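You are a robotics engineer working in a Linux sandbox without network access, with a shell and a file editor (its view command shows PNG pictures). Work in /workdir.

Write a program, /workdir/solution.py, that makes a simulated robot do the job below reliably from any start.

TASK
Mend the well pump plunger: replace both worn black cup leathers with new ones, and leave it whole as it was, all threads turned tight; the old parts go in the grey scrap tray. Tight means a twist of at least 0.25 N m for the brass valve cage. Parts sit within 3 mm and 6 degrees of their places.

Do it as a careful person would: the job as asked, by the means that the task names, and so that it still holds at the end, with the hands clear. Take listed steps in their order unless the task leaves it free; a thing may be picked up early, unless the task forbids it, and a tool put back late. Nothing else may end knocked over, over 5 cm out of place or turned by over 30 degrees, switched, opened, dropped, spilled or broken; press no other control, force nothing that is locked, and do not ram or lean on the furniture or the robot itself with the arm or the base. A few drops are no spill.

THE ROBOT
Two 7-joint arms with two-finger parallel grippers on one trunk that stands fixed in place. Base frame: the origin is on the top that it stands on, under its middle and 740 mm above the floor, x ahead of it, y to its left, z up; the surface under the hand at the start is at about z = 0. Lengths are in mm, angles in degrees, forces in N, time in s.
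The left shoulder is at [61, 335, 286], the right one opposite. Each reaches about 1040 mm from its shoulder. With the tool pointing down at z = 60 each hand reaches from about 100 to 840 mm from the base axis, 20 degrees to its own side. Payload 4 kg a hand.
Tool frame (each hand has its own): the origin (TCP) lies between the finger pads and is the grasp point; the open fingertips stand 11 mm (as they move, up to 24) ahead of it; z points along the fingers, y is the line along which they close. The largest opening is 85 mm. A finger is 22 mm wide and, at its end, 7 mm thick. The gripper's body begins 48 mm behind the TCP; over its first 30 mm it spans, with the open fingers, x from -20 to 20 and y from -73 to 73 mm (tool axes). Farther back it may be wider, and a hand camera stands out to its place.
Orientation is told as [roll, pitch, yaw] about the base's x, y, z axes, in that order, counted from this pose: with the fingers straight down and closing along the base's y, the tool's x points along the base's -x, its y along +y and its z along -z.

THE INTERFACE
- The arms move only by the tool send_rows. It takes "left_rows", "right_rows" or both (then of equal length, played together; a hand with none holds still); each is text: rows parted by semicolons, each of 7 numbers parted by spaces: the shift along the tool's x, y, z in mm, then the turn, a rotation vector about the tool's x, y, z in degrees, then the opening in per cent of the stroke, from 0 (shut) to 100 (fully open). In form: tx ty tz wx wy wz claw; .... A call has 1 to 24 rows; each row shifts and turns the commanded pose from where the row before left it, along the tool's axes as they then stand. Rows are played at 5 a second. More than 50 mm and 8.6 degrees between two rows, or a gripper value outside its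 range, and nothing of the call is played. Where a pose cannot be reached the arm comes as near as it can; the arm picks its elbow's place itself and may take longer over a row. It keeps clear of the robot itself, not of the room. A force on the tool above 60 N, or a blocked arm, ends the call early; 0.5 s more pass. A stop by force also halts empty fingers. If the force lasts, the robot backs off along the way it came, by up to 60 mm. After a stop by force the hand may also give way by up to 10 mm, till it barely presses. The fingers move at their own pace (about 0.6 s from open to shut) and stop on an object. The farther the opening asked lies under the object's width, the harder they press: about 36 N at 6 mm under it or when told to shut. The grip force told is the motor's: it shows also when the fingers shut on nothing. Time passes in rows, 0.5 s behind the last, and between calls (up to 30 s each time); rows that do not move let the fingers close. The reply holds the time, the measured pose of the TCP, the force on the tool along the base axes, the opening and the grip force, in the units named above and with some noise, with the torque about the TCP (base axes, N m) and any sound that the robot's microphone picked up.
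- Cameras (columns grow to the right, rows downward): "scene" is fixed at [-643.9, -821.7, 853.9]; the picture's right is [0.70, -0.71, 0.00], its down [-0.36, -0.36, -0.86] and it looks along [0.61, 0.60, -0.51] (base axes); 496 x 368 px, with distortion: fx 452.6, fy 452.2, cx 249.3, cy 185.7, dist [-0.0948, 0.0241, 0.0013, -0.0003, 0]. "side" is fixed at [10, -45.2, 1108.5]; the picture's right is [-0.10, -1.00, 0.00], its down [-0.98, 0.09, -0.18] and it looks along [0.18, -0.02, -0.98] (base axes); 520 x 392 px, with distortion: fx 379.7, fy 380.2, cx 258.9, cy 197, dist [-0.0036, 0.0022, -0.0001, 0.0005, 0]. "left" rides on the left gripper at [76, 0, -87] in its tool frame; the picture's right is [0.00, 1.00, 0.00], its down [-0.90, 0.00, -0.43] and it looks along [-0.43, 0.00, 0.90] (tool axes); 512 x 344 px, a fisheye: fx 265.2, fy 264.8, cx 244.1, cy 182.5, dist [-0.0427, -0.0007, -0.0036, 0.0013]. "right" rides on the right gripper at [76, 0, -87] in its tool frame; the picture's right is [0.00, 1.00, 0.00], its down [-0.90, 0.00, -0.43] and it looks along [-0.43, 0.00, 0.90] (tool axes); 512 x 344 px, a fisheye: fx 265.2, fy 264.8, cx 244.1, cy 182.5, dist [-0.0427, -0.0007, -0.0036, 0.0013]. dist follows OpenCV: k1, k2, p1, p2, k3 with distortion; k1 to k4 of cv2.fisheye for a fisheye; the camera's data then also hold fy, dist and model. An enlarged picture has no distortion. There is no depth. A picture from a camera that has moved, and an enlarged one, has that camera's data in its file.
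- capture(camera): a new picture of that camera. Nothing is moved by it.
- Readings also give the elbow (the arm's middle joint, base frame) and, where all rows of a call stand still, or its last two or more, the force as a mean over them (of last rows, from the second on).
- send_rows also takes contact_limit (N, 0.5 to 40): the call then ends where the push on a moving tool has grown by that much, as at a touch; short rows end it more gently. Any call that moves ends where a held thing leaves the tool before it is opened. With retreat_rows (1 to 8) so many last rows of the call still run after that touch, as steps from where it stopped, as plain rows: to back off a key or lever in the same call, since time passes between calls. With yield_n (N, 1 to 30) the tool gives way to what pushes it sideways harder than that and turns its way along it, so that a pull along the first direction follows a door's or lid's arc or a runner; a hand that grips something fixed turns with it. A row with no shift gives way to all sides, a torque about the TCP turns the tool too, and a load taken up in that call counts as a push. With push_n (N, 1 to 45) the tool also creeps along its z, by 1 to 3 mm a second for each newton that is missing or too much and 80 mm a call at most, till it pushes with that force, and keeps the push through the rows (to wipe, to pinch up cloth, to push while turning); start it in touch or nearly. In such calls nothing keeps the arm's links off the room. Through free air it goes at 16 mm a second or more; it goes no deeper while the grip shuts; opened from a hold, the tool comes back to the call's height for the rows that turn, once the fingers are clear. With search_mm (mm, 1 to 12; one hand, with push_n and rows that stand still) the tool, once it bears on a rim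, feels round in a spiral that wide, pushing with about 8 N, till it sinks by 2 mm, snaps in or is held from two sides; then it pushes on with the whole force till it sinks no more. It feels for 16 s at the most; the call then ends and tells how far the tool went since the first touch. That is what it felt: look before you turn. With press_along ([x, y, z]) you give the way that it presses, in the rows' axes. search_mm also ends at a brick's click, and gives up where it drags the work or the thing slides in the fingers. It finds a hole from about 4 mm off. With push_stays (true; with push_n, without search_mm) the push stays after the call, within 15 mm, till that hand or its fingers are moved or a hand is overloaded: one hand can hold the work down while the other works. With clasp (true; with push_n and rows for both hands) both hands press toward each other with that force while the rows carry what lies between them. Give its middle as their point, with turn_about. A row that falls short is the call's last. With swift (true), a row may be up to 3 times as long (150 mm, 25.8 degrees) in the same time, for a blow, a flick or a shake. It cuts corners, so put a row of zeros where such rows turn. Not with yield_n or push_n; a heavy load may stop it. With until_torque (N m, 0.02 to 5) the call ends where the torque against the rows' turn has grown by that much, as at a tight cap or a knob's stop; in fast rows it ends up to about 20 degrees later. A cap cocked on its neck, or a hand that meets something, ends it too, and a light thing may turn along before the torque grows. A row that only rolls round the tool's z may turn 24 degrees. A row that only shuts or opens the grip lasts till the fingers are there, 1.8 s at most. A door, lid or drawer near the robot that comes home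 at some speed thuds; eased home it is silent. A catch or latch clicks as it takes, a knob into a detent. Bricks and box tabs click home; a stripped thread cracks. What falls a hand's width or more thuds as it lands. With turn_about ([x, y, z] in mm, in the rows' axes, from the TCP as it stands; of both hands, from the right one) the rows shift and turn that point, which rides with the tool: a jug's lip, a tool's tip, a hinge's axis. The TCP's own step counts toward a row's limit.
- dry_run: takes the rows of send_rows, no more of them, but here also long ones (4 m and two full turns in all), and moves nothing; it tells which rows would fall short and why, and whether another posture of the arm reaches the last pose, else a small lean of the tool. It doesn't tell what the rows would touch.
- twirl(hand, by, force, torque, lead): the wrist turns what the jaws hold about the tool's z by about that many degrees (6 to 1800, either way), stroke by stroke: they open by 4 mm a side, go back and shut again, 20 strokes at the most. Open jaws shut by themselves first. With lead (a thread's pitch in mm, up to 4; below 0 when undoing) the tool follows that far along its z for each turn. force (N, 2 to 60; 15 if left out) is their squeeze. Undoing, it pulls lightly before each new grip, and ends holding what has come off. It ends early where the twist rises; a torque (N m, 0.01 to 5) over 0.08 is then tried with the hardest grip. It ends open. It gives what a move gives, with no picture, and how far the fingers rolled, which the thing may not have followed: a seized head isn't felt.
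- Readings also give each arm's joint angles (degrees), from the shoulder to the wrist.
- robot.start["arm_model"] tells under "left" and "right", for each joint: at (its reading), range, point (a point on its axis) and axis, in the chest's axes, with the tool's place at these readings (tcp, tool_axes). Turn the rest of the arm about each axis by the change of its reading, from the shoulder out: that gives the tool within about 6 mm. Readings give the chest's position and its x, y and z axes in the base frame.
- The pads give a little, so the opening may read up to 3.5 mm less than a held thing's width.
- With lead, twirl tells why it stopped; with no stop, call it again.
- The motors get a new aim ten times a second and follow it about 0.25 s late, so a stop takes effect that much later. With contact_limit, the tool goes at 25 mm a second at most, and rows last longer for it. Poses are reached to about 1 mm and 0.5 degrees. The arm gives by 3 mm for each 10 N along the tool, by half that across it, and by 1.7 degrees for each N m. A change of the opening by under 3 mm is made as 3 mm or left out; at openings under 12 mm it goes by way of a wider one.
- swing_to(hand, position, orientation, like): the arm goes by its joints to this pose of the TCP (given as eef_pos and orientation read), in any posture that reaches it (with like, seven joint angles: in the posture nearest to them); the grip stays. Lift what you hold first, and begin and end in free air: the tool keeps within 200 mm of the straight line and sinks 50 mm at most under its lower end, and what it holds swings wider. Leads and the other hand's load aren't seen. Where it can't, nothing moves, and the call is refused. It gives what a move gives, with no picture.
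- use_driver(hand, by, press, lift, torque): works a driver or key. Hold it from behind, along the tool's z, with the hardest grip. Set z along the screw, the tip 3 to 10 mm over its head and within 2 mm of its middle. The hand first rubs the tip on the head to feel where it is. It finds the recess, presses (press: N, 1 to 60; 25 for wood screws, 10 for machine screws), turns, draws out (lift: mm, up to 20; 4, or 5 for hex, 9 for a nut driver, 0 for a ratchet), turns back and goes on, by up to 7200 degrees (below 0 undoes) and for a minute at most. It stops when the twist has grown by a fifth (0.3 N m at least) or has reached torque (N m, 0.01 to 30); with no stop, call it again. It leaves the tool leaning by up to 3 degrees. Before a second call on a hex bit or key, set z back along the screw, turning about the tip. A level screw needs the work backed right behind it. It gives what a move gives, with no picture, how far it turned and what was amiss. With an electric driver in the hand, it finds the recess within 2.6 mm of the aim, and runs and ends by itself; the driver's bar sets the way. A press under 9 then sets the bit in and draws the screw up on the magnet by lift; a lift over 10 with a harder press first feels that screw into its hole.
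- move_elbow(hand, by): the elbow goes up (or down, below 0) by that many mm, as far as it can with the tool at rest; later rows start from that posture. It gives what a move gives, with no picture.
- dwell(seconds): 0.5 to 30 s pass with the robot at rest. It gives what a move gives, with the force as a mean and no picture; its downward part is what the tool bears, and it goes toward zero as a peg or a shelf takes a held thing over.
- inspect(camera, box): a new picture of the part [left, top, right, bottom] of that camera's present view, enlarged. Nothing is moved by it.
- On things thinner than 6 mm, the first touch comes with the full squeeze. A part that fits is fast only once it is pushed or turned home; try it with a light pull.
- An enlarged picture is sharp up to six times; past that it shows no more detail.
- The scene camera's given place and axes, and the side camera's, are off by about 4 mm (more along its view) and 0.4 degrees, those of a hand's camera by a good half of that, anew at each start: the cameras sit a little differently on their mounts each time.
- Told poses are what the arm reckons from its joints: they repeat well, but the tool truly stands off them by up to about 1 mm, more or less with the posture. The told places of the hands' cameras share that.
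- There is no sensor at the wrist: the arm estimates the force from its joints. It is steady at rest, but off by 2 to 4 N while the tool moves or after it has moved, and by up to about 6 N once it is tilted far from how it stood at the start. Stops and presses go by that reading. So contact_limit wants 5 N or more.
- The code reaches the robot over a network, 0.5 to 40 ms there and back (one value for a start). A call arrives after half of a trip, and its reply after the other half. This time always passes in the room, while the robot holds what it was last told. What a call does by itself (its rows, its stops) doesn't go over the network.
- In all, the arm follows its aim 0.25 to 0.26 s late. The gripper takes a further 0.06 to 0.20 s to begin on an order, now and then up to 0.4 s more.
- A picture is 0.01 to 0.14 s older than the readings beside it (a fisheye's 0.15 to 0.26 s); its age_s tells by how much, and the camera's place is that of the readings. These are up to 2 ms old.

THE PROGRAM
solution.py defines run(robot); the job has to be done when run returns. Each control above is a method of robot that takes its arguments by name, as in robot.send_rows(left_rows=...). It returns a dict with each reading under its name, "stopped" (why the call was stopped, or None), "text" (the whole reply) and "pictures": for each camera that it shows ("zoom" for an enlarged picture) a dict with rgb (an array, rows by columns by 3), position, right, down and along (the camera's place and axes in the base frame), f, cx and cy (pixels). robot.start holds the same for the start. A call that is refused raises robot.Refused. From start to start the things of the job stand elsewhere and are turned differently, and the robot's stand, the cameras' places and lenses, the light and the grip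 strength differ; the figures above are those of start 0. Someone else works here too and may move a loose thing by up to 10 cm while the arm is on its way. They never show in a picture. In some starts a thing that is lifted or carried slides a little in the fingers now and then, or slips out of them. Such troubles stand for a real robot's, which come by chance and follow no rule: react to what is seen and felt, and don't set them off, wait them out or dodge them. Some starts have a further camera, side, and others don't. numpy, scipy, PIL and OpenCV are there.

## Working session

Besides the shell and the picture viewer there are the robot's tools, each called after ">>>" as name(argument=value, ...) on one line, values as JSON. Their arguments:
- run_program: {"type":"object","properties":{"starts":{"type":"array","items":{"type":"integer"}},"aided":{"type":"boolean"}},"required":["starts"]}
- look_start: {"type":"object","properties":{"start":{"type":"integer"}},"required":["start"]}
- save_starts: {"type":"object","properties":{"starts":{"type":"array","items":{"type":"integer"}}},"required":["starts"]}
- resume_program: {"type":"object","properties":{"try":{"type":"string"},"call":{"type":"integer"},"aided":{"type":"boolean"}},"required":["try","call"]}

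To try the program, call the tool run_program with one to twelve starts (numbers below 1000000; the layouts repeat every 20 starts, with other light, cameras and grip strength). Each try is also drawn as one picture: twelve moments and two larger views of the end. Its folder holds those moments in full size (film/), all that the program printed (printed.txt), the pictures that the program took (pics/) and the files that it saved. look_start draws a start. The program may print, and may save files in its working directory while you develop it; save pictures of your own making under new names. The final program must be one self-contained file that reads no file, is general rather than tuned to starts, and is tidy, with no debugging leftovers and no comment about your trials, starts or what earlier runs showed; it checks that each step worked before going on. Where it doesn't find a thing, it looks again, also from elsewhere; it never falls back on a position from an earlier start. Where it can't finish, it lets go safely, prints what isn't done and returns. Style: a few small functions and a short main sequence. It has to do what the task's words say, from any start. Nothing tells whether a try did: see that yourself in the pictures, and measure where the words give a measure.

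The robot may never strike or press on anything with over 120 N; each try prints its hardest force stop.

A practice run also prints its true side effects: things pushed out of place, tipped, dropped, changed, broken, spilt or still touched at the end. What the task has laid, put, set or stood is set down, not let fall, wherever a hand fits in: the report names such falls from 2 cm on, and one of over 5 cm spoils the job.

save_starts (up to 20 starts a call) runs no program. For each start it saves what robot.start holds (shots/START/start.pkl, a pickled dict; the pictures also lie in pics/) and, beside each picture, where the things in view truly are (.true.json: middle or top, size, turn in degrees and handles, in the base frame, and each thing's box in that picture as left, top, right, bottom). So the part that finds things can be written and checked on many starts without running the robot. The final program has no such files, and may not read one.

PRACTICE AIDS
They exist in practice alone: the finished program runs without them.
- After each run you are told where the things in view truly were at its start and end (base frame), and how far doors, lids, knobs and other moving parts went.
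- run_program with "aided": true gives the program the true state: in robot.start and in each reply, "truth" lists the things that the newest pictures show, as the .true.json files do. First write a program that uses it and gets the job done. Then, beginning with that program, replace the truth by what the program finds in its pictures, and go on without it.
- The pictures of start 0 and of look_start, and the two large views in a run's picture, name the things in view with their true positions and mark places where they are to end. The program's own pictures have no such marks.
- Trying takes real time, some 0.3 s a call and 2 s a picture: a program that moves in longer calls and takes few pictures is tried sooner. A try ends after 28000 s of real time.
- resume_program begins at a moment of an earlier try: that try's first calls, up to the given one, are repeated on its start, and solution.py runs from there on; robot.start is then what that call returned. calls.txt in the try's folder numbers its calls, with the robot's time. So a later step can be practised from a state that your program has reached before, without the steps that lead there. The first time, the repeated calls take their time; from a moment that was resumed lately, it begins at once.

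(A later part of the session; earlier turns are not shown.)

```bash
cd /workdir && wc -l dev/main.py && sed -n 1,300p dev/main.py
```

```text
682 dev/main.py
"""Mend the well pump plunger: take it apart, scrap both worn cup leathers and rebuild it with new ones.

Lengths are in mm and angles in degrees. A thing's pose is the middle of its top and its axes.
"""
from collections import namedtuple

import cv2
import numpy as np
from scipy.spatial.transform import Rotation

UP, EYE, DOWN = np.array([0., 0, 1]), np.eye(3), np.diag([-1., 1, -1])
UPPER_ARM, FOREARM, WRIST = 420.8, 314.3, 309.5
LOWER_CUP, SPACER_TOP, UPPER_CUP, PIN, CAGE_TIGHT, CAGE_LOOSE = 65, 76, 93, 106, 138, 147  # heights on the stem
PITCH = 1.8
TWIST = 0.5  # N m: twice the least that is tight, as the arm only estimates it
HOVER, CARRY, TRAVEL = 80, 116, 200  # the tool over its grasp, a held part's foot, the empty tool


class Unfinished(Exception):
    """A step of the job could not be done."""


# ---------------------------------------------------------------- geometry

def wrap(angle, span=360):
    return (angle + span / 2) % span - span / 2


def turn(axes, angles):
    return Rotation.from_euler(axes, angles, degrees=True).as_matrix()


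def attitude(yaw, lean=0):
    """Tool axes with the fingers down, leaning about the line along which they close."""
    return turn('z', yaw) @ DOWN @ turn('y', lean)


def yaw_of(R):
    return np.degrees(np.arctan2(-R[0, 1], R[1, 1]))


def apart(a, b):
    """Distance as seen from above."""
    return np.linalg.norm(np.asarray(a)[..., :2] - np.asarray(b)[..., :2], axis=-1)


def grid(spans, steps):
    """All points within the spans to both sides of zero."""
    lines = [s * np.arange(-(w // s), w // s + 1) for w, s in np.broadcast(spans, steps)]
    return np.stack(np.meshgrid(*lines), -1).reshape(-1, len(lines))


def outline(corners, each):
    """Points along a closed line, and the same points moved 1 mm along it."""
    corners = np.array(corners, float)
    sides = np.roll(corners, -1, 0) - corners
    points = (corners[:, None] + (np.arange(each)[:, None] + .5) / each * sides[:, None]).reshape(-1, 3)
    return np.stack([points, points + np.repeat(sides / np.linalg.norm(sides, axis=1)[:, None], each, 0)])


def ring(radius, z, sides=40, each=1):
    angles, reach = np.arange(sides) * 2 * np.pi / sides, radius / np.cos(np.pi / sides)
    return outline(np.c_[reach * np.cos(angles), reach * np.sin(angles), np.full(sides, z)], each)


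def frame(x, y, z):
    return outline([(-x, -y, z), (x, -y, z), (x, y, z), (-x, y, z)], 16)


def join(*outlines):
    return np.concatenate(outlines, 1)


# ---------------------------------------------------------------- the things

# edges: what a camera sees of it; skin: where its colour lies within tints; body: what is in a hand's way;
# period: the turn after which it looks the same; least: the edge score that counts as seeing it;
# width and pinch: how wide it is, and how far under its top, where the fingertips hold it.
Kind = namedtuple('Kind', 'name edges skin tints body tall period least width pinch', defaults=(0, 0))
CUP = join(ring(25.4, 0), ring(23.85, 0), ring(11.6, -13))
NEW = Kind('new leather', CUP, ring(19, -10, 12), ((.07, .2, -2), (.6, 1, .4)), ring(25, 0, 20), 17, 0, .45, 50.8, 15)
OLD = Kind('worn leather', CUP, ring(19, -10, 12), ((-.3, -.3, -4), (.2, .3, -.7)), ring(25, 0, 20), 17, 0, .3, 50.8, 15)
SPACER = Kind('spacer', join(ring(20.4, 0), ring(12.7, 0), ring(11.5, -1)), ring(16.5, 0, 12),
              ((.15, .2, -1.6), (.6, .7, .4)), ring(20, 0, 16), 24, 0, .45, 40.7, 8)
CAGE = Kind('valve cage', join(ring(13, 0, 6, 8), ring(5.2, 0, 24), ring(20, -40)), ring(9.5, 0, 12),
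            ((-.35, .17, -2), (.6, 2.5, 2)), ring(20, 0, 16), 58, 60, .33, 26, 15)
TRAY = Kind('scrap tray', frame(59.5, 84.5, 0), ring(45, -30, 12), ((-.4, -.3, -1.6), (-.09, .03, .4)),
            frame(60, 85, 2), 33, 180, .5)
VISE = Kind('vise', frame(45, 70, 0), ring(38, 10, 12), ((-.6, -.6, -2.5), (-.1, -.08, .4)),
            join(frame(45, 70, 2), frame(35, 50, 26), ring(12, PIN - 8, 8)), 8, 180, .7)
WOOD = (-.07, -.12, -1.2), (.2, .25, .8)
ROBOT = np.vstack([join(ring(50, 60), frame(85, 30, 115), ring(30, 600, 20))[0]]
                  + [join(ring(55, 200), ring(65, 400))[0] + (60, y, 0) for y in (330, -330)])

# The tool's lean while the part is upright, and the part's top in the tool's frame.
Hold = namedtuple('Hold', 'lean offset')


class Thing:
    def __init__(self, kind, top=None, axes=EYE):
        self.kind, self.top, self.axes, self.lost = kind, top, axes, top is None


def planned_hold(kind, lean):
    depth = kind.pinch - 8.8 * abs(np.sin(np.radians(lean)))
    return Hold(lean, 21 * UP + depth * attitude(0, lean)[2])


def tool_pose(top, axes, yaw, hold):
    R = axes @ attitude(yaw, hold.lean)
    return top - R @ hold.offset, R


def clearance(p, R, opening, columns):
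    """Least gap between the hand, taken as balls, and columns (x, y, height) that stand on the table."""
    half, tip = opening / 2, np.interp(opening, [26, 48, 60, 85], [23.7, 21.3, 19, 11])
    balls = [(0, 0, -75, 36), (0, 0, -120, 46), (0, 0, -180, 48), (0, 0, -240, 50), (0, 0, -310, 62), (78, 0, -92, 26)]
    for s in 1, -1:
        balls += [(6, s * (half + 3), tip - 5, 6), (-6, s * (half + 3), tip - 5, 6), (0, s * (half + 5), 0, 11),
                  (0, s * (half + 14), -25, 17), (0, s * (half + 10), -55, 22), (55, s * 25, -175, 32)]
    balls = np.array(balls)
    gaps = (p + balls[:, :3] @ R.T)[:, None] - columns
    gaps[..., 2] = np.maximum(gaps[..., 2], 0)
    return (np.linalg.norm(gaps, axis=2) - balls[:, 3:]).min(initial=99)


# ---------------------------------------------------------------- seeing

class Picture:
    """A hand camera's picture, in which things are found by their colour and by fitting their edges."""

    def __init__(self, data, shift=0, table_tint=0):
        self.data, self.rgb = data, data['rgb'].astype('f4')
        self.position = data['position'] + shift
        self.axes = np.array([data['right'], data['down'], data['along']])
        red, green, blue = cv2.split(np.log(cv2.GaussianBlur(self.rgb, (0, 0), 1.2) + 2))
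        self.tints = np.dstack([red - green, green - blue, green]) - table_tint

    def project(self, points):
        lens = self.data
        x, y, z = np.moveaxis((points - self.position) @ self.axes.T, -1, 0)
        if lens.get('model') == 'fisheye':
            off_axis = np.hypot(x, y) + 1e-9
            angle = np.arctan2(off_axis, z)
            z = off_axis / (angle * np.polyval([*lens['dist'][::-1], 1], angle ** 2))
        return lens['cx'] + lens['f'] * x / z, lens['cy'] + lens.get('fy', lens['f']) * y / z

    def sample(self, image, u, v):
        return cv2.remap(image, u.astype('f4'), v.astype('f4'), cv2.INTER_LINEAR)

    def edge_field(self, blur):
        """At each pixel the edge's direction, as a doubled angle, weighed by its local contrast."""
        blur = max(blur, .7)
        gy, gx = np.gradient(cv2.GaussianBlur(np.sqrt(self.rgb), (0, 0), blur), axis=(0, 1))
        xx, yy, xy = (gx * gx).sum(2), (gy * gy).sum(2), (gx * gy).sum(2)
        norm = cv2.GaussianBlur(xx + yy, (0, 0), 2 * blur) + 6 * np.median(xx + yy) + 1e-6
        return np.dstack([yy - xx, -2 * xy]) / np.sqrt(norm * (xx + yy + norm))[..., None]

    def scores(self, field, edges, tops):
        """How well the picture's edges run along the given ones, with these moved to each of the tops."""
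        result = []
        for chunk in np.array_split(tops, len(tops) // 3000 + 1):
            u, v = self.project(chunk[None, :, None] + edges[:, None])
            way = (u[1] - u[0] + 1j * (v[1] - v[0])) ** 2
            seen = self.sample(field, u[0], v[0])
            result.append(((seen[..., 0] * way.real + seen[..., 1] * way.imag) / (abs(way) + 1e-12)).mean(1))
        return np.concatenate(result)

    def coloured(self, tints, skin, tops):
        """Whether the skin, moved to each of the tops, shows mainly these tints."""
        mask = cv2.inRange(self.tints, *tints)
        return np.concatenate([self.sample(mask, *self.project(chunk[:, None] + skin[0])).mean(1) > 110
                               for chunk in np.array_split(tops, len(tops) // 30000 + 1)])

    def fit(self, thing, shifts, turns, step=1.5, finest=.1, along=EYE):
        """Best score and pose within the shifts and turns of a thing's pose, searched from coarse to fine."""
        edges, top, axes = thing.kind.edges, thing.top, thing.axes
        spans, size = np.array([*shifts, *turns], float), np.ptp(edges[0], axis=0).max() / 2
        while True:
            field = self.edge_field(step / 2 * self.data['f'] / np.linalg.norm(top - self.position))
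            steps = step * np.repeat([1, 57 / size], 3)
            tops = top + grid(spans[:3], steps[:3]) @ along.T
            turned = Rotation.from_rotvec(grid(spans[3:], steps[3:]) @ along.T, degrees=True).as_matrix() @ axes
            table = np.array([self.scores(field, edges @ R.T, tops) for R in turned])
            i, j = np.unravel_index(table.argmax(), table.shape)
            top, axes = tops[j], turned[i]
            if step <= finest:
                return table.max(), Thing(thing.kind, top, axes)
            spans, step = np.minimum(spans, 1.6 * steps), step / 2

    def guesses(self, kind, taken, far):
        """The likeliest poses of a thing on the table, away from the places already taken.

        Beyond far, wood must show round it, as the leaflet there has pictures of the parts.
        """
        step = 2.5 if kind.width else 5
        tops = grid((400, 600, 0), step) + (250, 0, kind.tall)
        tops = tops[self.coloured(kind.tints, kind.skin, tops)]
        if len(tops):
            around = ring(np.ptp(kind.edges[0, :, 1]) / 2 + 18, -kind.tall, 16)
            tops = tops[(tops[:, 0] < far) | self.coloured(WOOD, around, tops)]
        for place in taken:
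            tops = tops[apart(tops, place) > 35]
        if not len(tops):
            return []
        field = self.edge_field(step / 2 * self.data['f'] / self.position[2])
        turned = [turn('z', yaw) for yaw in np.arange(0, kind.period or 1, 6)]
        table = np.array([self.scores(field, kind.edges @ R.T, tops) for R in turned])
        best, fits = table.max(0), []
        while best.max() > kind.least / 2 and len(fits) < 4:
            i = best.argmax()
            guess = Thing(kind, tops[i], turned[table[:, i].argmax()])
            fits.append(self.fit(guess, (step, step, 0), (0, 0, 6 if kind.period else 0), step / 2, .7))
            best[apart(tops, tops[i]) < 40] = 0
        return [guess for score, guess in sorted(fits, key=lambda fit: -fit[0]) if score > kind.least * .7]


# ---------------------------------------------------------------- moving

class Hand:
    """One arm with its gripper and camera. p and R are the tool's measured place and axes."""

    def __init__(self, robot, name):
        self.robot, self.name = robot, name
        self.side = 1 if name == 'left' else -1
        self.shoulder = np.array(robot.start['arm_model'][name]['point'][1]) + robot.start['chest position']
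        self.read(robot.start)
        self.aimed, self.claw = self.R, 85
        camera = robot.capture(camera=name)['pictures'][name]
        self.mount = Picture({**camera, 'position': self.R.T @ (camera['position'] - self.p),
                              **{axis: self.R.T @ camera[axis] for axis in ('right', 'down', 'along')}})
        self.mount_error, self.table_tint, self.stem = np.zeros(3), 0, None

    def read(self, reply):
        self.p = np.array(reply[self.name + '_eef_pos'], float)
        self.R = turn('xyz', reply[self.name + '_orientation']) @ DOWN
        self.opening, self.twist = reply[self.name + '_opening'], reply[self.name + '_moment'][2]
        return not reply['stopped']

    def rest(self):
        self.read(self.robot.dwell(seconds=.5))

    def azimuth(self, p, R):
        x, y, _ = p - WRIST * R[:, 2] - self.shoulder
        return np.degrees(np.arctan2(y, x))

    def wrist_angle(self, p, R):
        return wrap(180 + self.side * (self.azimuth(p, R) - yaw_of(R)))

    def yaw_for(self, p, wrist_angle):
        return self.azimuth(p, DOWN) + self.side * (180 - wrist_angle)

    def span(self, p, R):
        return np.linalg.norm(p - WRIST * R[:, 2] - self.shoulder, axis=-1)

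    def reaches(self, p, R):
        spans = self.span(np.array([p, (*p[:2], max(p[2], TRAVEL))]), R)
        return 255 < spans.min() and spans.max() < 715 and -110 < self.wrist_angle(p, R) < 135

    def spin_to(self, p, R):
        """The change of yaw on the way to a pose, the way round that the wrist can take."""
        spin = wrap(yaw_of(R) - yaw_of(self.R))
        free = (wrap(self.azimuth(p, R) - self.azimuth(self.p, self.R))
                - self.side * (self.wrist_angle(p, R) - self.wrist_angle(self.p, self.R)))
        return spin + 360 * round((free - spin) / 360)

    def send(self, rows, **limit):
        """Play rows of shifts and turns; False if they were stopped."""
        lines = [' '.join(f'{value:.3f}' for value in (*row, self.claw / .85)) for row in rows]
        return all(self.read(self.robot.send_rows(**{self.name + '_rows': ';'.join(lines[i:i + 24])}, **limit))
                   for i in range(0, len(lines), 24))

    def go(self, p, R=None, step=35, **limit):
        """Move the tool straight to a pose; True if it got there."""
        R = self.aimed = self.aimed if R is None else R
        yaw, spin = yaw_of(self.R), self.spin_to(p, R)
        first = turn('z', -yaw) @ self.R
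        tilt = Rotation.from_matrix(turn('z', -yaw_of(R)) @ R @ first.T).as_rotvec(degrees=True)
        count = int(max(np.linalg.norm(p - self.p) / step, np.linalg.norm([spin, *tilt]) / 8)) + 1
        path = [turn('z', yaw + k * spin) @ Rotation.from_rotvec(k * tilt, degrees=True).as_matrix() @ first
                for k in np.linspace(0, 1, count + 1)]
        rows = [(*a.T @ (p - self.p) / count, *Rotation.from_matrix(a.T @ b).as_rotvec(degrees=True))
                for a, b in zip(path, path[1:])]
        return self.send(rows, **limit) and np.linalg.norm(p - self.p) < 4

    def rise(self, z, **limit):
        return self.p[2] > z - 3 or self.go(np.array([*self.p[:2], z]), **limit)

    def lower(self, p, R, force=8):
        """Come down to a pose in short stages, each correcting the last, and stop at a touch."""
        heights = np.linspace(self.p[2], p[2], int(abs(self.p[2] - p[2]) / 16) + 2)[1:]
        return all(self.go(np.array([*p[:2], z]), R, step=4, contact_limit=force) for z in heights)

    def roll(self, angle, lead=0, step=24, **limit):
        count = int(abs(angle) / step) + 1
        done = self.send([(0, 0, lead * angle / 360 / count, 0, 0, angle / count)] * count, **limit)
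        self.aimed = attitude(yaw_of(self.R))
        return done

    def grip(self, opening):
```

```bash
cd /workdir && sed -n 300,700p dev/main.py
```

```text
    def grip(self, opening):
        self.claw = opening
        self.send([np.zeros(6)])

    def holds(self):
        return self.opening > self.claw + 3

    def swing(self, p, R):
        """Go by the joints to a pose high over the table, with the elbow up."""
        reach, span = p - WRIST * R[:, 2] - self.shoulder, self.span(p, R)
        elbow = np.degrees(np.arccos((span ** 2 - UPPER_ARM ** 2 - FOREARM ** 2) / (2 * UPPER_ARM * FOREARM)))
        lift = np.degrees(np.arccos(reach[2] / span)
                          - np.arccos((UPPER_ARM ** 2 + span ** 2 - FOREARM ** 2) / (2 * UPPER_ARM * span)))
        like = [-self.side * self.azimuth(p, R), lift, 0, elbow, 0, min(115, 180 - lift - elbow), self.wrist_angle(p, R)]
        self.aimed = R
        self.read(self.robot.swing_to(hand=self.name, position=p.tolist(), like=[float(a) for a in like],
                                      orientation=Rotation.from_matrix(R @ DOWN).as_euler('xyz', degrees=True).tolist()))

    def lookout(self, y=90, lean=10):
        return np.array([270., y * self.side, 400]), attitude(90 * self.side, lean)

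    def park(self):
        place = np.array([260., 420 * self.side, 500])
        self.swing(place, attitude(self.yaw_for(place, 60)))

    def view(self):
        self.rest()
        data = self.robot.capture(camera=self.name)['pictures'][self.name]
        return Picture(data, self.R @ self.mount_error, self.table_tint)

    def zoom(self, point, radius):
        """An enlarged picture of what lies round a point."""
        self.rest()
        local, size = self.R.T @ (point - self.p), np.array(self.mount.rgb.shape[1::-1])
        half = radius * self.mount.data['f'] / np.linalg.norm(local - self.mount.position)
        if half > 150:
            return self.view()
        middle = np.clip(self.mount.project(local), half, size - half)
        data = self.robot.inspect(camera=self.name, box=[int(v) for v in (*middle - half, *middle + half)])
        return Picture(data['pictures']['zoom'], self.R @ self.mount_error, self.table_tint)


# ---------------------------------------------------------------- the job

class Bench:
    """What is known of the things on the table, and the steps that move them. One hand works at a time."""

    def __init__(self, robot):
        self.hands, self.hand = [Hand(robot, 'right'), Hand(robot, 'left')], None
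        self.vise, self.tray, self.cage, self.spacer = Thing(VISE), Thing(TRAY), Thing(CAGE), Thing(SPACER)
        self.old, self.new = [Thing(OLD), Thing(OLD)], [Thing(NEW), Thing(NEW)]
        self.things = [self.vise, self.tray, self.cage, self.spacer, *self.old, *self.new]
        self.hold, self.misses = None, []

    def use(self, hand):
        if hand is not self.hand:
            self.leave()
            self.hand = hand
            hand.swing(*hand.lookout())

    def leave(self):
        if self.hand:
            self.hand.rise(TRAVEL)
            self.hand.go(*self.hand.lookout())
            self.hand.park()
        self.hand = None

    def travel(self, hand, p, R):
        """Bring the empty hand to a pose over the top of all things."""
        self.use(hand)
        hand.rise(TRAVEL)
        hand.go(np.array([*p[:2], max(p[2], TRAVEL)]), R)
        return np.linalg.norm(hand.p - p) < 4 or hand.go(p, R)

    def on_stem(self, thing):
        return apart(thing.top, self.vise.top) < 15 and thing.top[2] > LOWER_CUP - 10

    def look(self, thing, reach=12):
        """Measure a thing anew where it is believed to be; False if it isn't there."""
        kind, hand = thing.kind, self.hand
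        shifts = (reach, reach, 0)
        if kind.width and self.on_stem(thing):
            thing.top, shifts = np.array([*hand.stem, thing.top[2]]), (1, 1, 6)
        picture = hand.zoom(thing.top - kind.tall / 2 * UP, np.linalg.norm(kind.edges[0], axis=1).max() + reach + 5)
        score, seen = picture.fit(thing, shifts, (0, 0, 30 if kind.period else 0), max(1.5, reach / 20))
        thing.lost = score < kind.least
        if not thing.lost:
            thing.top, thing.axes = seen.top, seen.axes
        return not thing.lost

    def lookouts(self, thing):
        """Poses to search from: over the thing's last place, then all over the table."""
        hand = self.hand
        if thing.top is not None:
            above = self.best_pose(hand, np.array([*thing.top[:2], 300]), Hold(0, np.zeros(3)), 85)
            if above:
                yield hand, *above
        for y, lean in (90, 10), (280, 10), (-30, 35):
            for other in [hand] if hand.holds() else sorted(self.hands, key=lambda h: h is not hand):
                yield other, *other.lookout(y, lean)

    def find(self, thing):
        taken = [t.top for t in self.things if not t.lost and t.kind.width]
        for hand, p, R in self.lookouts(thing):
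            if not hand.holds():
                hand.claw = 85
            self.travel(hand, p, R)
            for guess in hand.view().guesses(thing.kind, taken, self.far_side()):
                if self.look(guess):
                    thing.top, thing.axes, thing.lost = guess.top, guess.axes, False
                    return
        raise Unfinished(f'the {thing.kind.name} was not found')

    def calibrate(self):
        """See the cage from three sides, which gives the stem's axis and the error of the camera's given place."""
        hand, rows, seen = self.hand, [], []
        above = np.array([*self.vise.top[:2], TRAVEL])
        for wrist_angle in -50, 130, 40:
            self.travel(hand, above, attitude(hand.yaw_for(above, wrist_angle)))
            guess = Thing(CAGE, np.array([*above[:2], CAGE_TIGHT]))
            picture = hand.zoom(guess.top - 8 * UP, 36)
            score, cage = picture.fit(guess, (12, 12, 6), (0, 0, 30), finest=.05)
            if score < CAGE.least:
                raise Unfinished('the valve cage was not seen on the plunger')
            rows.append(np.c_[EYE[:, :2], -hand.R])
            seen.append((cage.top, cage.top - picture.position))
        height = np.mean([top[2] for top, _ in seen])
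        tops = [top + ray * (height - top[2]) / ray[2] - CAGE_TIGHT * UP for top, ray in seen]
        solved = np.linalg.lstsq(np.vstack(rows), np.concatenate(tops), rcond=None)[0]
        hand.stem, hand.mount_error = solved[:2], solved[2:]
        self.vise.top[:2] = hand.stem

    def survey(self):
        for hand in self.hands:
            hand.rise(380)
            hand.park()
        for hand, sought in zip(self.hands, ([self.vise, self.tray], self.new)):
            self.use(hand)
            picture, table = hand.view(), grid((140, 250, 0), 10) + (230, hand.p[1], 0)
            hand.table_tint = np.median(picture.sample(picture.tints, *picture.project(table[None]))[0], 0)
            for thing in sought:
                self.find(thing)
            self.calibrate()
            for part, z in zip([self.cage, self.spacer, *self.old], (CAGE_TIGHT, SPACER_TOP, UPPER_CUP, LOWER_CUP)):
                part.top, part.lost = np.array([*hand.stem, z]), False

    def far_side(self):
        return 0 if self.vise.lost else self.vise.top[0] + 150

    def obstacles(self, near=None):
        """Columns for the robot, the known things and the far side of the table, where the leaflet stands."""
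        far = max(self.far_side(), 0 if near is None else near[0] + 45)
        slope = np.array([(far + z / 2.75, y, z + 20) for z in range(0, 260, 25) for y in range(-600, 601, 20)])
        columns = np.vstack([ROBOT, slope, *[t.top + t.kind.body[0] @ t.axes.T for t in self.things if not t.lost]])
        return columns if near is None else columns[abs(apart(columns, near) - 165) < 137]

    def poses(self, hand, top, hold, opening, axes=EYE, yaws=range(0, 360, 15)):
        """Cost and yaw of each way for a hand to stand at a part's top."""
        columns = self.obstacles(top)
        for yaw in yaws:
            p, R = tool_pose(top, axes, yaw, hold)
            if hand.reaches(p, R):
                gap = clearance(p, R, opening, columns)
                if gap > -8:
                    yield 3 * max(5 - gap, 0) - min(gap, 25) + .04 * abs(hand.wrist_angle(p, R) - 40), yaw

    def best_pose(self, hand, top, hold, opening):
        options = list(self.poses(hand, top, hold, opening))
        return tool_pose(top, EYE, min(options)[1], hold) if options else None

    def table_places(self, hand, part):
        """Free spots near the vise, best first."""
        spots = grid((210, 255, 0), 15) + (*self.vise.top[:2], part.kind.tall)
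        columns = self.obstacles()
        room = np.array([(apart(columns, spot) - .35 * np.minimum(columns[:, 2], 140)).min() for spot in spots])
        cost = .05 * apart(spots, self.vise.top) - np.minimum(room, 60) + 99 * (spots[:, 0] > self.vise.top[0] + 100)
        for other in self.hands:
            cost += (99 if other is hand else 10) * (abs(other.span(spots, DOWN) - 475) > 185)
        if not self.tray.lost:
            cost += 99 * (abs((spots - self.tray.top) @ self.tray.axes)[:, :2] < (60, 85)).all(1)
        places = []
        for _ in range(3):
            places.append(spots[cost.argmin()])
            cost += 99 * (apart(spots, places[-1]) < 60)
        return places

    def tray_places(self, hand, part):
        """Spots on the tray's floor that the other worn leather leaves free."""
        floor = np.array([*self.tray.top[:2], 4 + part.kind.tall])
        spots = [floor + self.tray.axes @ (x, y, 0) for x in (0, 15, -15) for y in (36, -36, 50, -50, 0)]
        others = [t.top for t in self.old if t is not part and not t.lost]
        return [spot for spot in spots if all(apart(spot, other) > 62 for other in others)]

    def stem_places(self, height):
        """The seat on the stem, then points round it to try where a part catches on the stem's end."""
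        shifts = [(0, 0), (0, 0)] + [turn('z', 137 * k)[:2, 0] * (.8 + .15 * k) for k in range(8)]
        return lambda hand, part: [np.array([*hand.stem + shift, height]) for shift in shifts]

    def grasp(self, part, places):
        """The hand, yaw and hold with most room at the part, among those that can also set it down."""
        options, opening = [], part.kind.width + 14
        for hand in self.hands:
            goals = places(hand, part)[:2]
            for lean in 0, 15, -15, 30, -30:
                hold = planned_hold(part.kind, lean)
                fits = any(self.best_pose(hand, goal, hold, opening - 6) for goal in goals)
                extra = .4 * abs(lean) + 4 * (hand is not self.hand) + 40 * (not fits)
                for cost, yaw in self.poses(hand, part.top, hold, opening, part.axes, range(0, 360, part.kind.period or 15)):
                    failed = sum(h is hand and abs(wrap(y - yaw)) < 40 for h, y in self.misses)
                    options.append((cost + extra + 20 * failed, hand, yaw, hold))
        if not options:
            raise Unfinished(f'the {part.kind.name} lies out of reach')
        return min(options, key=lambda option: option[0])[1:]

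    def take(self, part, places):
        """Look at a part, grip it and lift it; False if it has to be tried again."""
        hand, yaw, self.hold = self.grasp(part, places)
        p, R = tool_pose(part.top, part.axes, yaw, self.hold)
        believed, hand.claw = part.top, part.kind.width + 14
        there = self.travel(hand, p + HOVER * UP, R)
        if there and not (self.look(part) and apart(believed, part.top) < 10):
            return False
        p, R = tool_pose(part.top, part.axes, yaw, self.hold)
        if there and part is self.cage and self.on_stem(part):
            self.unscrew()
        elif there and hand.go(p + 28 * UP, R) and hand.lower(p, R):
            hand.grip(part.kind.width - 9)
        guard = dict(step=5, contact_limit=20) if self.on_stem(part) else dict(step=20)
        if hand.holds() and hand.rise(hand.p[2] + CARRY - part.top[2] + part.kind.tall, **guard):
            part.lost = True
            return True
        if hand.claw < part.kind.width and not hand.holds():
            part.lost = True
        self.misses.append((hand, yaw))
        hand.grip(part.kind.width + 14)
        return False

    def held_pose(self, part):
        hand = self.hand
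        part.top, part.axes = hand.p + hand.R @ self.hold.offset, hand.R @ attitude(0, self.hold.lean).T

    def look_in_hand(self, part):
        """Measure how far a held part has slid and tilted between the fingers."""
        hand = self.hand
        picture = hand.zoom(hand.p + hand.R @ self.hold.offset, 45)
        self.held_pose(part)
        score, seen = picture.fit(part, (9, 1.6, 9), (0, 30, 0), along=hand.R)
        if score > part.kind.least * .8:
            axis = hand.R.T @ seen.axes[:, 2]
            self.hold = Hold(np.degrees(np.arctan2(axis[0], -axis[2])), hand.R.T @ (seen.top - hand.p))

    def carry(self, part, top):
        """Bring a held part upright over a place; gives the tool's pose for setting it down there."""
        hand = self.hand
        pose = self.best_pose(hand, top, self.hold, part.kind.width + 8)
        if pose:
            p, R = pose
            high = p[2] + CARRY + part.kind.tall - top[2]
            if hand.rise(high) and hand.holds() and hand.go(np.array([*p[:2], high]), R, step=25):
                return pose

    def set_down(self, part, top, yaw):
        """Lower a held part by feel; True if it came to rest at the place."""
        hand = self.hand
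        self.look_in_hand(part)
        p, R = tool_pose(top, EYE, yaw, self.hold)
        free = PIN + 4 + part.kind.tall - top[2] if apart(top, self.vise.top) < 15 else 45
        if hand.holds() and hand.go(p + free * UP, R, step=25):
            hand.lower(p - 2 * UP, R, force=6)
        return hand.holds() and abs(hand.p[2] - p[2]) < 3.5 and apart(hand.p, p) < 5

    def put(self, part, places):
        """Set a held part down at one of the places, or else on the table; True if it is seen at its place."""
        hand, tried = self.hand, 0
        while hand.holds():
            wanted = places(hand, part)
            tops = (wanted + self.table_places(hand, part))[tried:]
            if not tops:
                raise Unfinished(f'no place took the {part.kind.name}')
            pose = self.carry(part, tops[0])
            if pose and places == self.tray_places and tried < len(wanted) and self.tray_moved():
                continue
            if pose and self.set_down(part, tops[0], yaw_of(pose[1])):
                self.held_pose(part)
                part.top, part.axes = np.array([*part.top[:2], tops[0][2]]), turn('z', yaw_of(hand.R))
                hand.grip(part.kind.width + (8 if places == self.tray_places else 14))
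                hand.rise(hand.p[2] + HOVER)
                return self.look(part) and tried < len(wanted) and abs(part.top[2] - tops[0][2]) < 3.5
            tried += 1
        self.held_pose(part)
        return False

    def tray_moved(self):
        believed = self.tray.top
        if not self.look(self.tray, reach=110):
            self.find(self.tray)
        return apart(believed, self.tray.top) > 8 or self.hand.p[2] > TRAVEL

    def move(self, part, places):
        """Bring a part to one of the places, starting again whenever a step fails."""
        self.misses = []
        for _ in range(10):
            if part.lost:
                self.find(part)
            if self.take(part, places) and self.put(part, places):
                return
        raise Unfinished(f'the {part.kind.name} did not get to its place')

    def grip_cage(self, angle):
        """Grip two flats of the cage on the stem, with the wrist wound back for a turn by the angle."""
        hand = self.hand
        p = np.array([*hand.stem, self.cage.top[2] + 6])
        yaw = hand.yaw_for(p, 35) + angle / 2
        R = attitude(yaw + wrap(yaw_of(self.cage.axes) - yaw, 60))
        hand.roll(-hand.spin_to(p, R))
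        if hand.p[2] > p[2] + 30:
            hand.go(p + 28 * UP, R)
        if not hand.lower(p, R, force=10):
            raise Unfinished('the fingers did not get round the valve cage')
        hand.rest()
        slack = hand.twist
        hand.grip(CAGE.width - 9)
        return slack

    def release_cage(self):
        self.hand.grip(CAGE.width + 18)
        if not self.look(self.cage):
            raise Unfinished('the valve cage was lost from sight')

    def unscrew(self):
        """Undo the cage by half turns till a light pull lifts it, and keep hold of it."""
        hand = self.hand
        hand.claw = CAGE.width + 18
        for _ in range(18):
            self.grip_cage(-180)
            hand.roll(-180, PITCH)
            z = hand.p[2]
            if self.cage.top[2] > CAGE_LOOSE - 4:
                hand.go(hand.p + 4 * UP)
                if hand.p[2] > z + 2:
                    self.held_pose(self.cage)
                    return
            self.release_cage()
        raise Unfinished('the valve cage did not come off')

    def tighten(self):
        """Screw the cage down by half turns, then by small steps till the twist is felt."""
        hand = self.hand
        hand.claw = CAGE.width + 18
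        for _ in range(20):
            slack = self.grip_cage(180)
            hand.go(hand.p - 1.5 * UP)
            near = self.cage.top[2] < CAGE_TIGHT + 2.5
            tight = False
            if not hand.roll(180, PITCH, step=4 if near else 8, until_torque=.3):
                for _ in range(8):
                    hand.roll(1.5)
                    hand.rest()
                    tight = hand.twist - slack > TWIST
                    if tight:
                        break
            self.release_cage()
            if tight:
                return abs(self.cage.top[2] - CAGE_TIGHT) < 2.5
        return False


def run(robot):
    bench = Bench(robot)
    try:
        bench.survey()
        bench.move(bench.cage, bench.table_places)
        bench.move(bench.old[0], bench.tray_places)
        bench.move(bench.spacer, bench.table_places)
        bench.move(bench.old[1], bench.tray_places)
        bench.move(bench.new[0], bench.stem_places(LOWER_CUP))
        bench.move(bench.spacer, bench.stem_places(SPACER_TOP))
        bench.move(bench.new[1], bench.stem_places(UPPER_CUP))
        bench.move(bench.cage, bench.stem_places(CAGE_LOOSE))
        print('tight:', bench.tighten())
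    except Unfinished as trouble:
        print('Not done:', trouble)
    bench.leave()
```

```bash
cd /workdir && cat dev/log.py dev/brief.sh dev/getpics.py dev/t8.py dev/t9.py dev/slide.py; ls runs runs/011* | head -60
```

```text
# ================= development logging (not part of the final program)
import time as _time, traceback as _tb, sys as _sys
def _r(v,n=1): return np.round(np.asarray(v,float),n).tolist()
def _where():
    f=_sys._getframe(2); names=[]
    while f and len(names)<7:
        n=f.f_code.co_name
        if n not in ('<genexpr>','send','rest','call','run','_main','<lambda>','wrapped'): names.append(n)
        if n=='run': break
        f=f.f_back
    return '<'.join(names[:3])
class _Proxy:
    def __init__(s,robot): s._r=robot; s.start=robot.start; s.Refused=robot.Refused; s.n=0; s.hand='left'; s.known={}; s.t=0; s.truth(robot.start)
    def truth(s,r):
        by={}
        for t in r.get('truth',[]) or []:
            if 'centre' in t: by.setdefault(t['name'],[]).append((t['centre'],t['yaw'],t['tilt']))
        for k,v in by.items():
            fresh=[x for x in v if x not in s.known.get(k,[])]
            if fresh: print('        TRUTH',k,fresh); s.known[k]=v+[x for x in s.known.get(k,[]) if x not in v][:max(0,(2 if 'leather' in k else 1)-len(v))]
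    def __getattr__(s,name):
        def call(**kw):
            where=_where()
            try: r=getattr(s._r,name)(**kw)
            except s._r.Refused as ex:
                print('REFUSED',name,kw,ex); raise
            s.n+=1
            for h in ('left','right'):
                if h+'_rows' in kw or kw.get('hand')==h or kw.get('camera')==h: s.hand=h
            h=s.hand
            if name in ('capture','inspect'): print(f'{s.n:4d} {h[0]} {name} {where}')
            elif name=='dwell' and 'tighten' not in where: pass
            else:
                g=lambda k:r[h+'_'+k]
                extra=[l[:130] for l in r['text'].split('\n') if not l.startswith(('left_','right_','t:','chest','left joints','right joints','stops so far'))]
                print(f"{s.n:4d} {h[0]} {where:28s} t={r['t']} p={g('eef_pos')} o={g('orientation')} F={g('wrist_force')} M={g('moment')} w={g('opening')} q={[round(v) for v in g('joint angles')]} {extra or ''}")
            s.truth(r); return r
        return call
_fit=Picture.fit
def _fit2(self,thing,shifts,turns,*a,**k):
    t=_time.process_time(); score,seen=_fit(self,thing,shifts,turns,*a,**k)
    tint=np.median(self.sample(self.tints,*self.project((seen.top+thing.kind.skin[0]@seen.axes.T)[None]))[0],0)
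    print(f"       fit {thing.kind.name} from {_r(thing.top)} -> {_r(seen.top)} yaw={yaw_of(seen.axes):.1f} axis={_r(seen.axes[:,2],2)} score={score:.2f} tint={_r(tint,2)} cpu={_time.process_time()-t:.1f}")
    return score,seen
Picture.fit=_fit2
def _trace(name,show):
    inner=getattr(Bench,name)
    def wrapped(self,*a,**k):
        if name in ('move','find'): print('==',name,a[0].kind.name)
        out=inner(self,*a,**k); print('  ->',name,show(self,out)); return out
    setattr(Bench,name,wrapped)
_trace('move',lambda s,o:'done'); _trace('find',lambda s,o:'found'); _trace('take',lambda s,o:o); _trace('put',lambda s,o:o); _trace('set_down',lambda s,o:o)
_trace('grasp',lambda s,o:(o[0].name,o[1],o[2].lean)); _trace('look_in_hand',lambda s,o:(round(s.hold.lean,1),_r(s.hold.offset,2)))
_trace('calibrate',lambda s,o:(_r(s.hand.stem,2),_r(s.hand.mount_error,2),_r(s.hand.table_tint,2)))
_main=run
def run(robot):
    _main(_Proxy(robot))
#!/bin/bash
f=$1/log.txt; [ -f $f ] || f=$1/printed.txt
grep -E '^==|^  ->|fit |REFUSED|Not done|TIGHT|\["|\[.(stopped|heard|left h|right h)' $f | sed -e 's/np.float64//g' -e 's/ axis=\[0.0, 0.0, 1.0\]//' -e 's/ F=.*q=\[[^]]*\]//' -e 's/ cpu=.*//' -e 's/; the commanded pose.*//' | cut -c1-${2:-190}
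import re,glob,os
def fits(run):
    """(picture file, hand, pose, fit line) for the fits in a run's log"""
    f=run+'/log.txt' if os.path.exists(run+'/log.txt') else run+'/printed.txt'
    files=sorted([g for g in glob.glob(run+'/pics/*.png') if not os.path.basename(g).startswith('000')],key=lambda g:int(os.path.basename(g).split('_')[0])); out=[]; pic=None; cal={}; pose={}
    for l in open(f):
        m=re.match(r' *(\d+) ([lr]) (capture|inspect) (.*)',l)
        if m:
            pic=(files.pop(0),m[2],m[4]); continue
        m=re.match(r' *(\d+) ([lr]) .* p=(\[.*?\]) o=(\[.*?\]).* w=([\d.]+)',l)
        if m: pose[m[2]]=(eval(m[3]),eval(m[4]),float(m[5])); hand=m[2]; continue
        m=re.match(r'  -> calibrate (.*)',l)
        if m: cal[hand]=eval(m[1])
        m=re.match(r' +fit (.*) from (\[.*?\]) -> (\[.*?\]) yaw=(\S+) axis=(\[.*?\]) score=(\S+)',l)
        if m: out.append(dict(file=pic[0],hand=pic[1],where=pic[2],pose=pose[pic[1]],kind=m[1],start=eval(m[2]),top=eval(m[3]),yaw=float(m[4]),axis=eval(m[5]),score=float(m[6]),cal=cal))
    return out
import sys,time; sys.path.insert(0,'/workdir/dev')
from main import *
from t_off import load,truth
for s in (0,7,9,16):
    tr=truth(s)
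    for f in ('009_right','027_left'):
        d=load(f'runs/009_start{s}/pics/{f}.png'); pic=Picture(d)
        table=grid((140,250,0),10)+(230,-90 if 'right' in f else 90,0)
        tint=np.median(pic.sample(pic.tints,*pic.project(table[None]))[0],0)
        pic=Picture(d,0,tint)
        for kind in (VISE,TRAY,NEW,OLD,SPACER,CAGE):
            t=time.time(); G=list(pic.guesses(kind,[np.array(tr['brass valve cage'][0]['centre'])] if kind.width else [],0 if kind is VISE else tr["brass valve cage"][0]["centre"][0]+150)); t=time.time()-t
            print(s,f,kind.name,round(t,1),[(np.round(g.top[:2]).tolist(),round(float(pic.fit(g,(4,4,0),(0,0,6*(kind.period>0)),finest=.5)[0]),2)) for g in G])
    print([t['centre'] for t in tr['new tan cup leather']],tr['brass valve cage'][0]['centre'])
import sys,time; sys.path.insert(0,'/workdir/dev')
from main import *
from t_off import load,truth,sheet
from getpics import fits
def picture(f):
    c=f['cal'][f['hand']]; R=turn('xyz',f['pose'][1])@DOWN
    return Picture(load(f['file']),R@np.array(c[1]),np.array(c[2])),np.array(f['pose'][0]),R
def show(pic,things,scale=1.0,gamma=0.5):
    im=cv2.resize((255*(pic.rgb/255.)**gamma).astype(np.uint8),None,fx=scale,fy=scale,interpolation=cv2.INTER_AREA if scale<1 else cv2.INTER_CUBIC)
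    for t in things:
        u,v=pic.project(t.top+t.kind.edges[0]@t.axes.T)
        for p in zip((u+.5)*scale-.5,(v+.5)*scale-.5):
            if np.isfinite(p).all() and max(map(abs,p))<1e4: cv2.circle(im,(int(round(p[0]*16)),int(round(p[1]*16))),14,(0,255,0),-1,cv2.LINE_AA,4)
    return im
if __name__=='__main__':
    ims=[]
    for s in (24,36,37):
        F=[f for f in fits(f'runs/011_start{s}') if f['kind']=='worn leather' and 'find' not in f['where']][:6 if s==36 else 5 if s==24 else 5]
        for f in F:
            print(f['file'],f['where'],f['top'],f['axis'],f['score']); pic,p,R=picture(f)
            ims.append(show(pic,[Thing(OLD,np.array(f['top']))],0.7))
    sheet(ims,'pics/a.png',4)
import sys,re,os,numpy as np
run=sys.argv[1]; key=sys.argv[2]
f=run+'/log.txt' if os.path.exists(run+'/log.txt') else run+'/printed.txt'
last=None;p=None
for l in open(f):
    m=re.match(r' *(\d+) ([lr]) (\S+) +t=(\S+) p=(\[.*?\]) o=(\[.*?\]).* w=([\d.]+)',l)
    if m: p=m; continue
    m=re.match(r' +TRUTH (.*?) (\[.*)',l)
    if m and key in m[1] and p:
        for c,yaw,tilt in eval(m[2]):
            d=np.array(c)-eval(p[5])
            if np.hypot(*d[:2])<15 and abs(d[2])<50:
                k=(round(d[2]/3),round(tilt/5))
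                if k!=last: print(p[1],p[2],p[3],'t',p[4],p[5],p[6],'w',p[7],'rel',np.round(d),'tilt',tilt)
                last=k
runs:
002_start0
003_start6
004_start0
005_start0
006_start0
007_start0
008_start10
009_start0
009_start16
009_start7
009_start9
010_start7
011_start21
011_start22
011_start24
011_start35
011_start36
011_start37

runs/011_start21:
calls.txt
film
film.png
pics
printed.txt
solution.py

runs/011_start22:
calls.txt
film
film.png
pics
printed.txt
solution.py

runs/011_start24:
calls.txt
film
film.png
pics
printed.txt
solution.py

runs/011_start35:
calls.txt
film
film.png
pics
printed.txt
solution.py

runs/011_start36:
calls.txt
film
film.png
pics
printed.txt
solution.py
```

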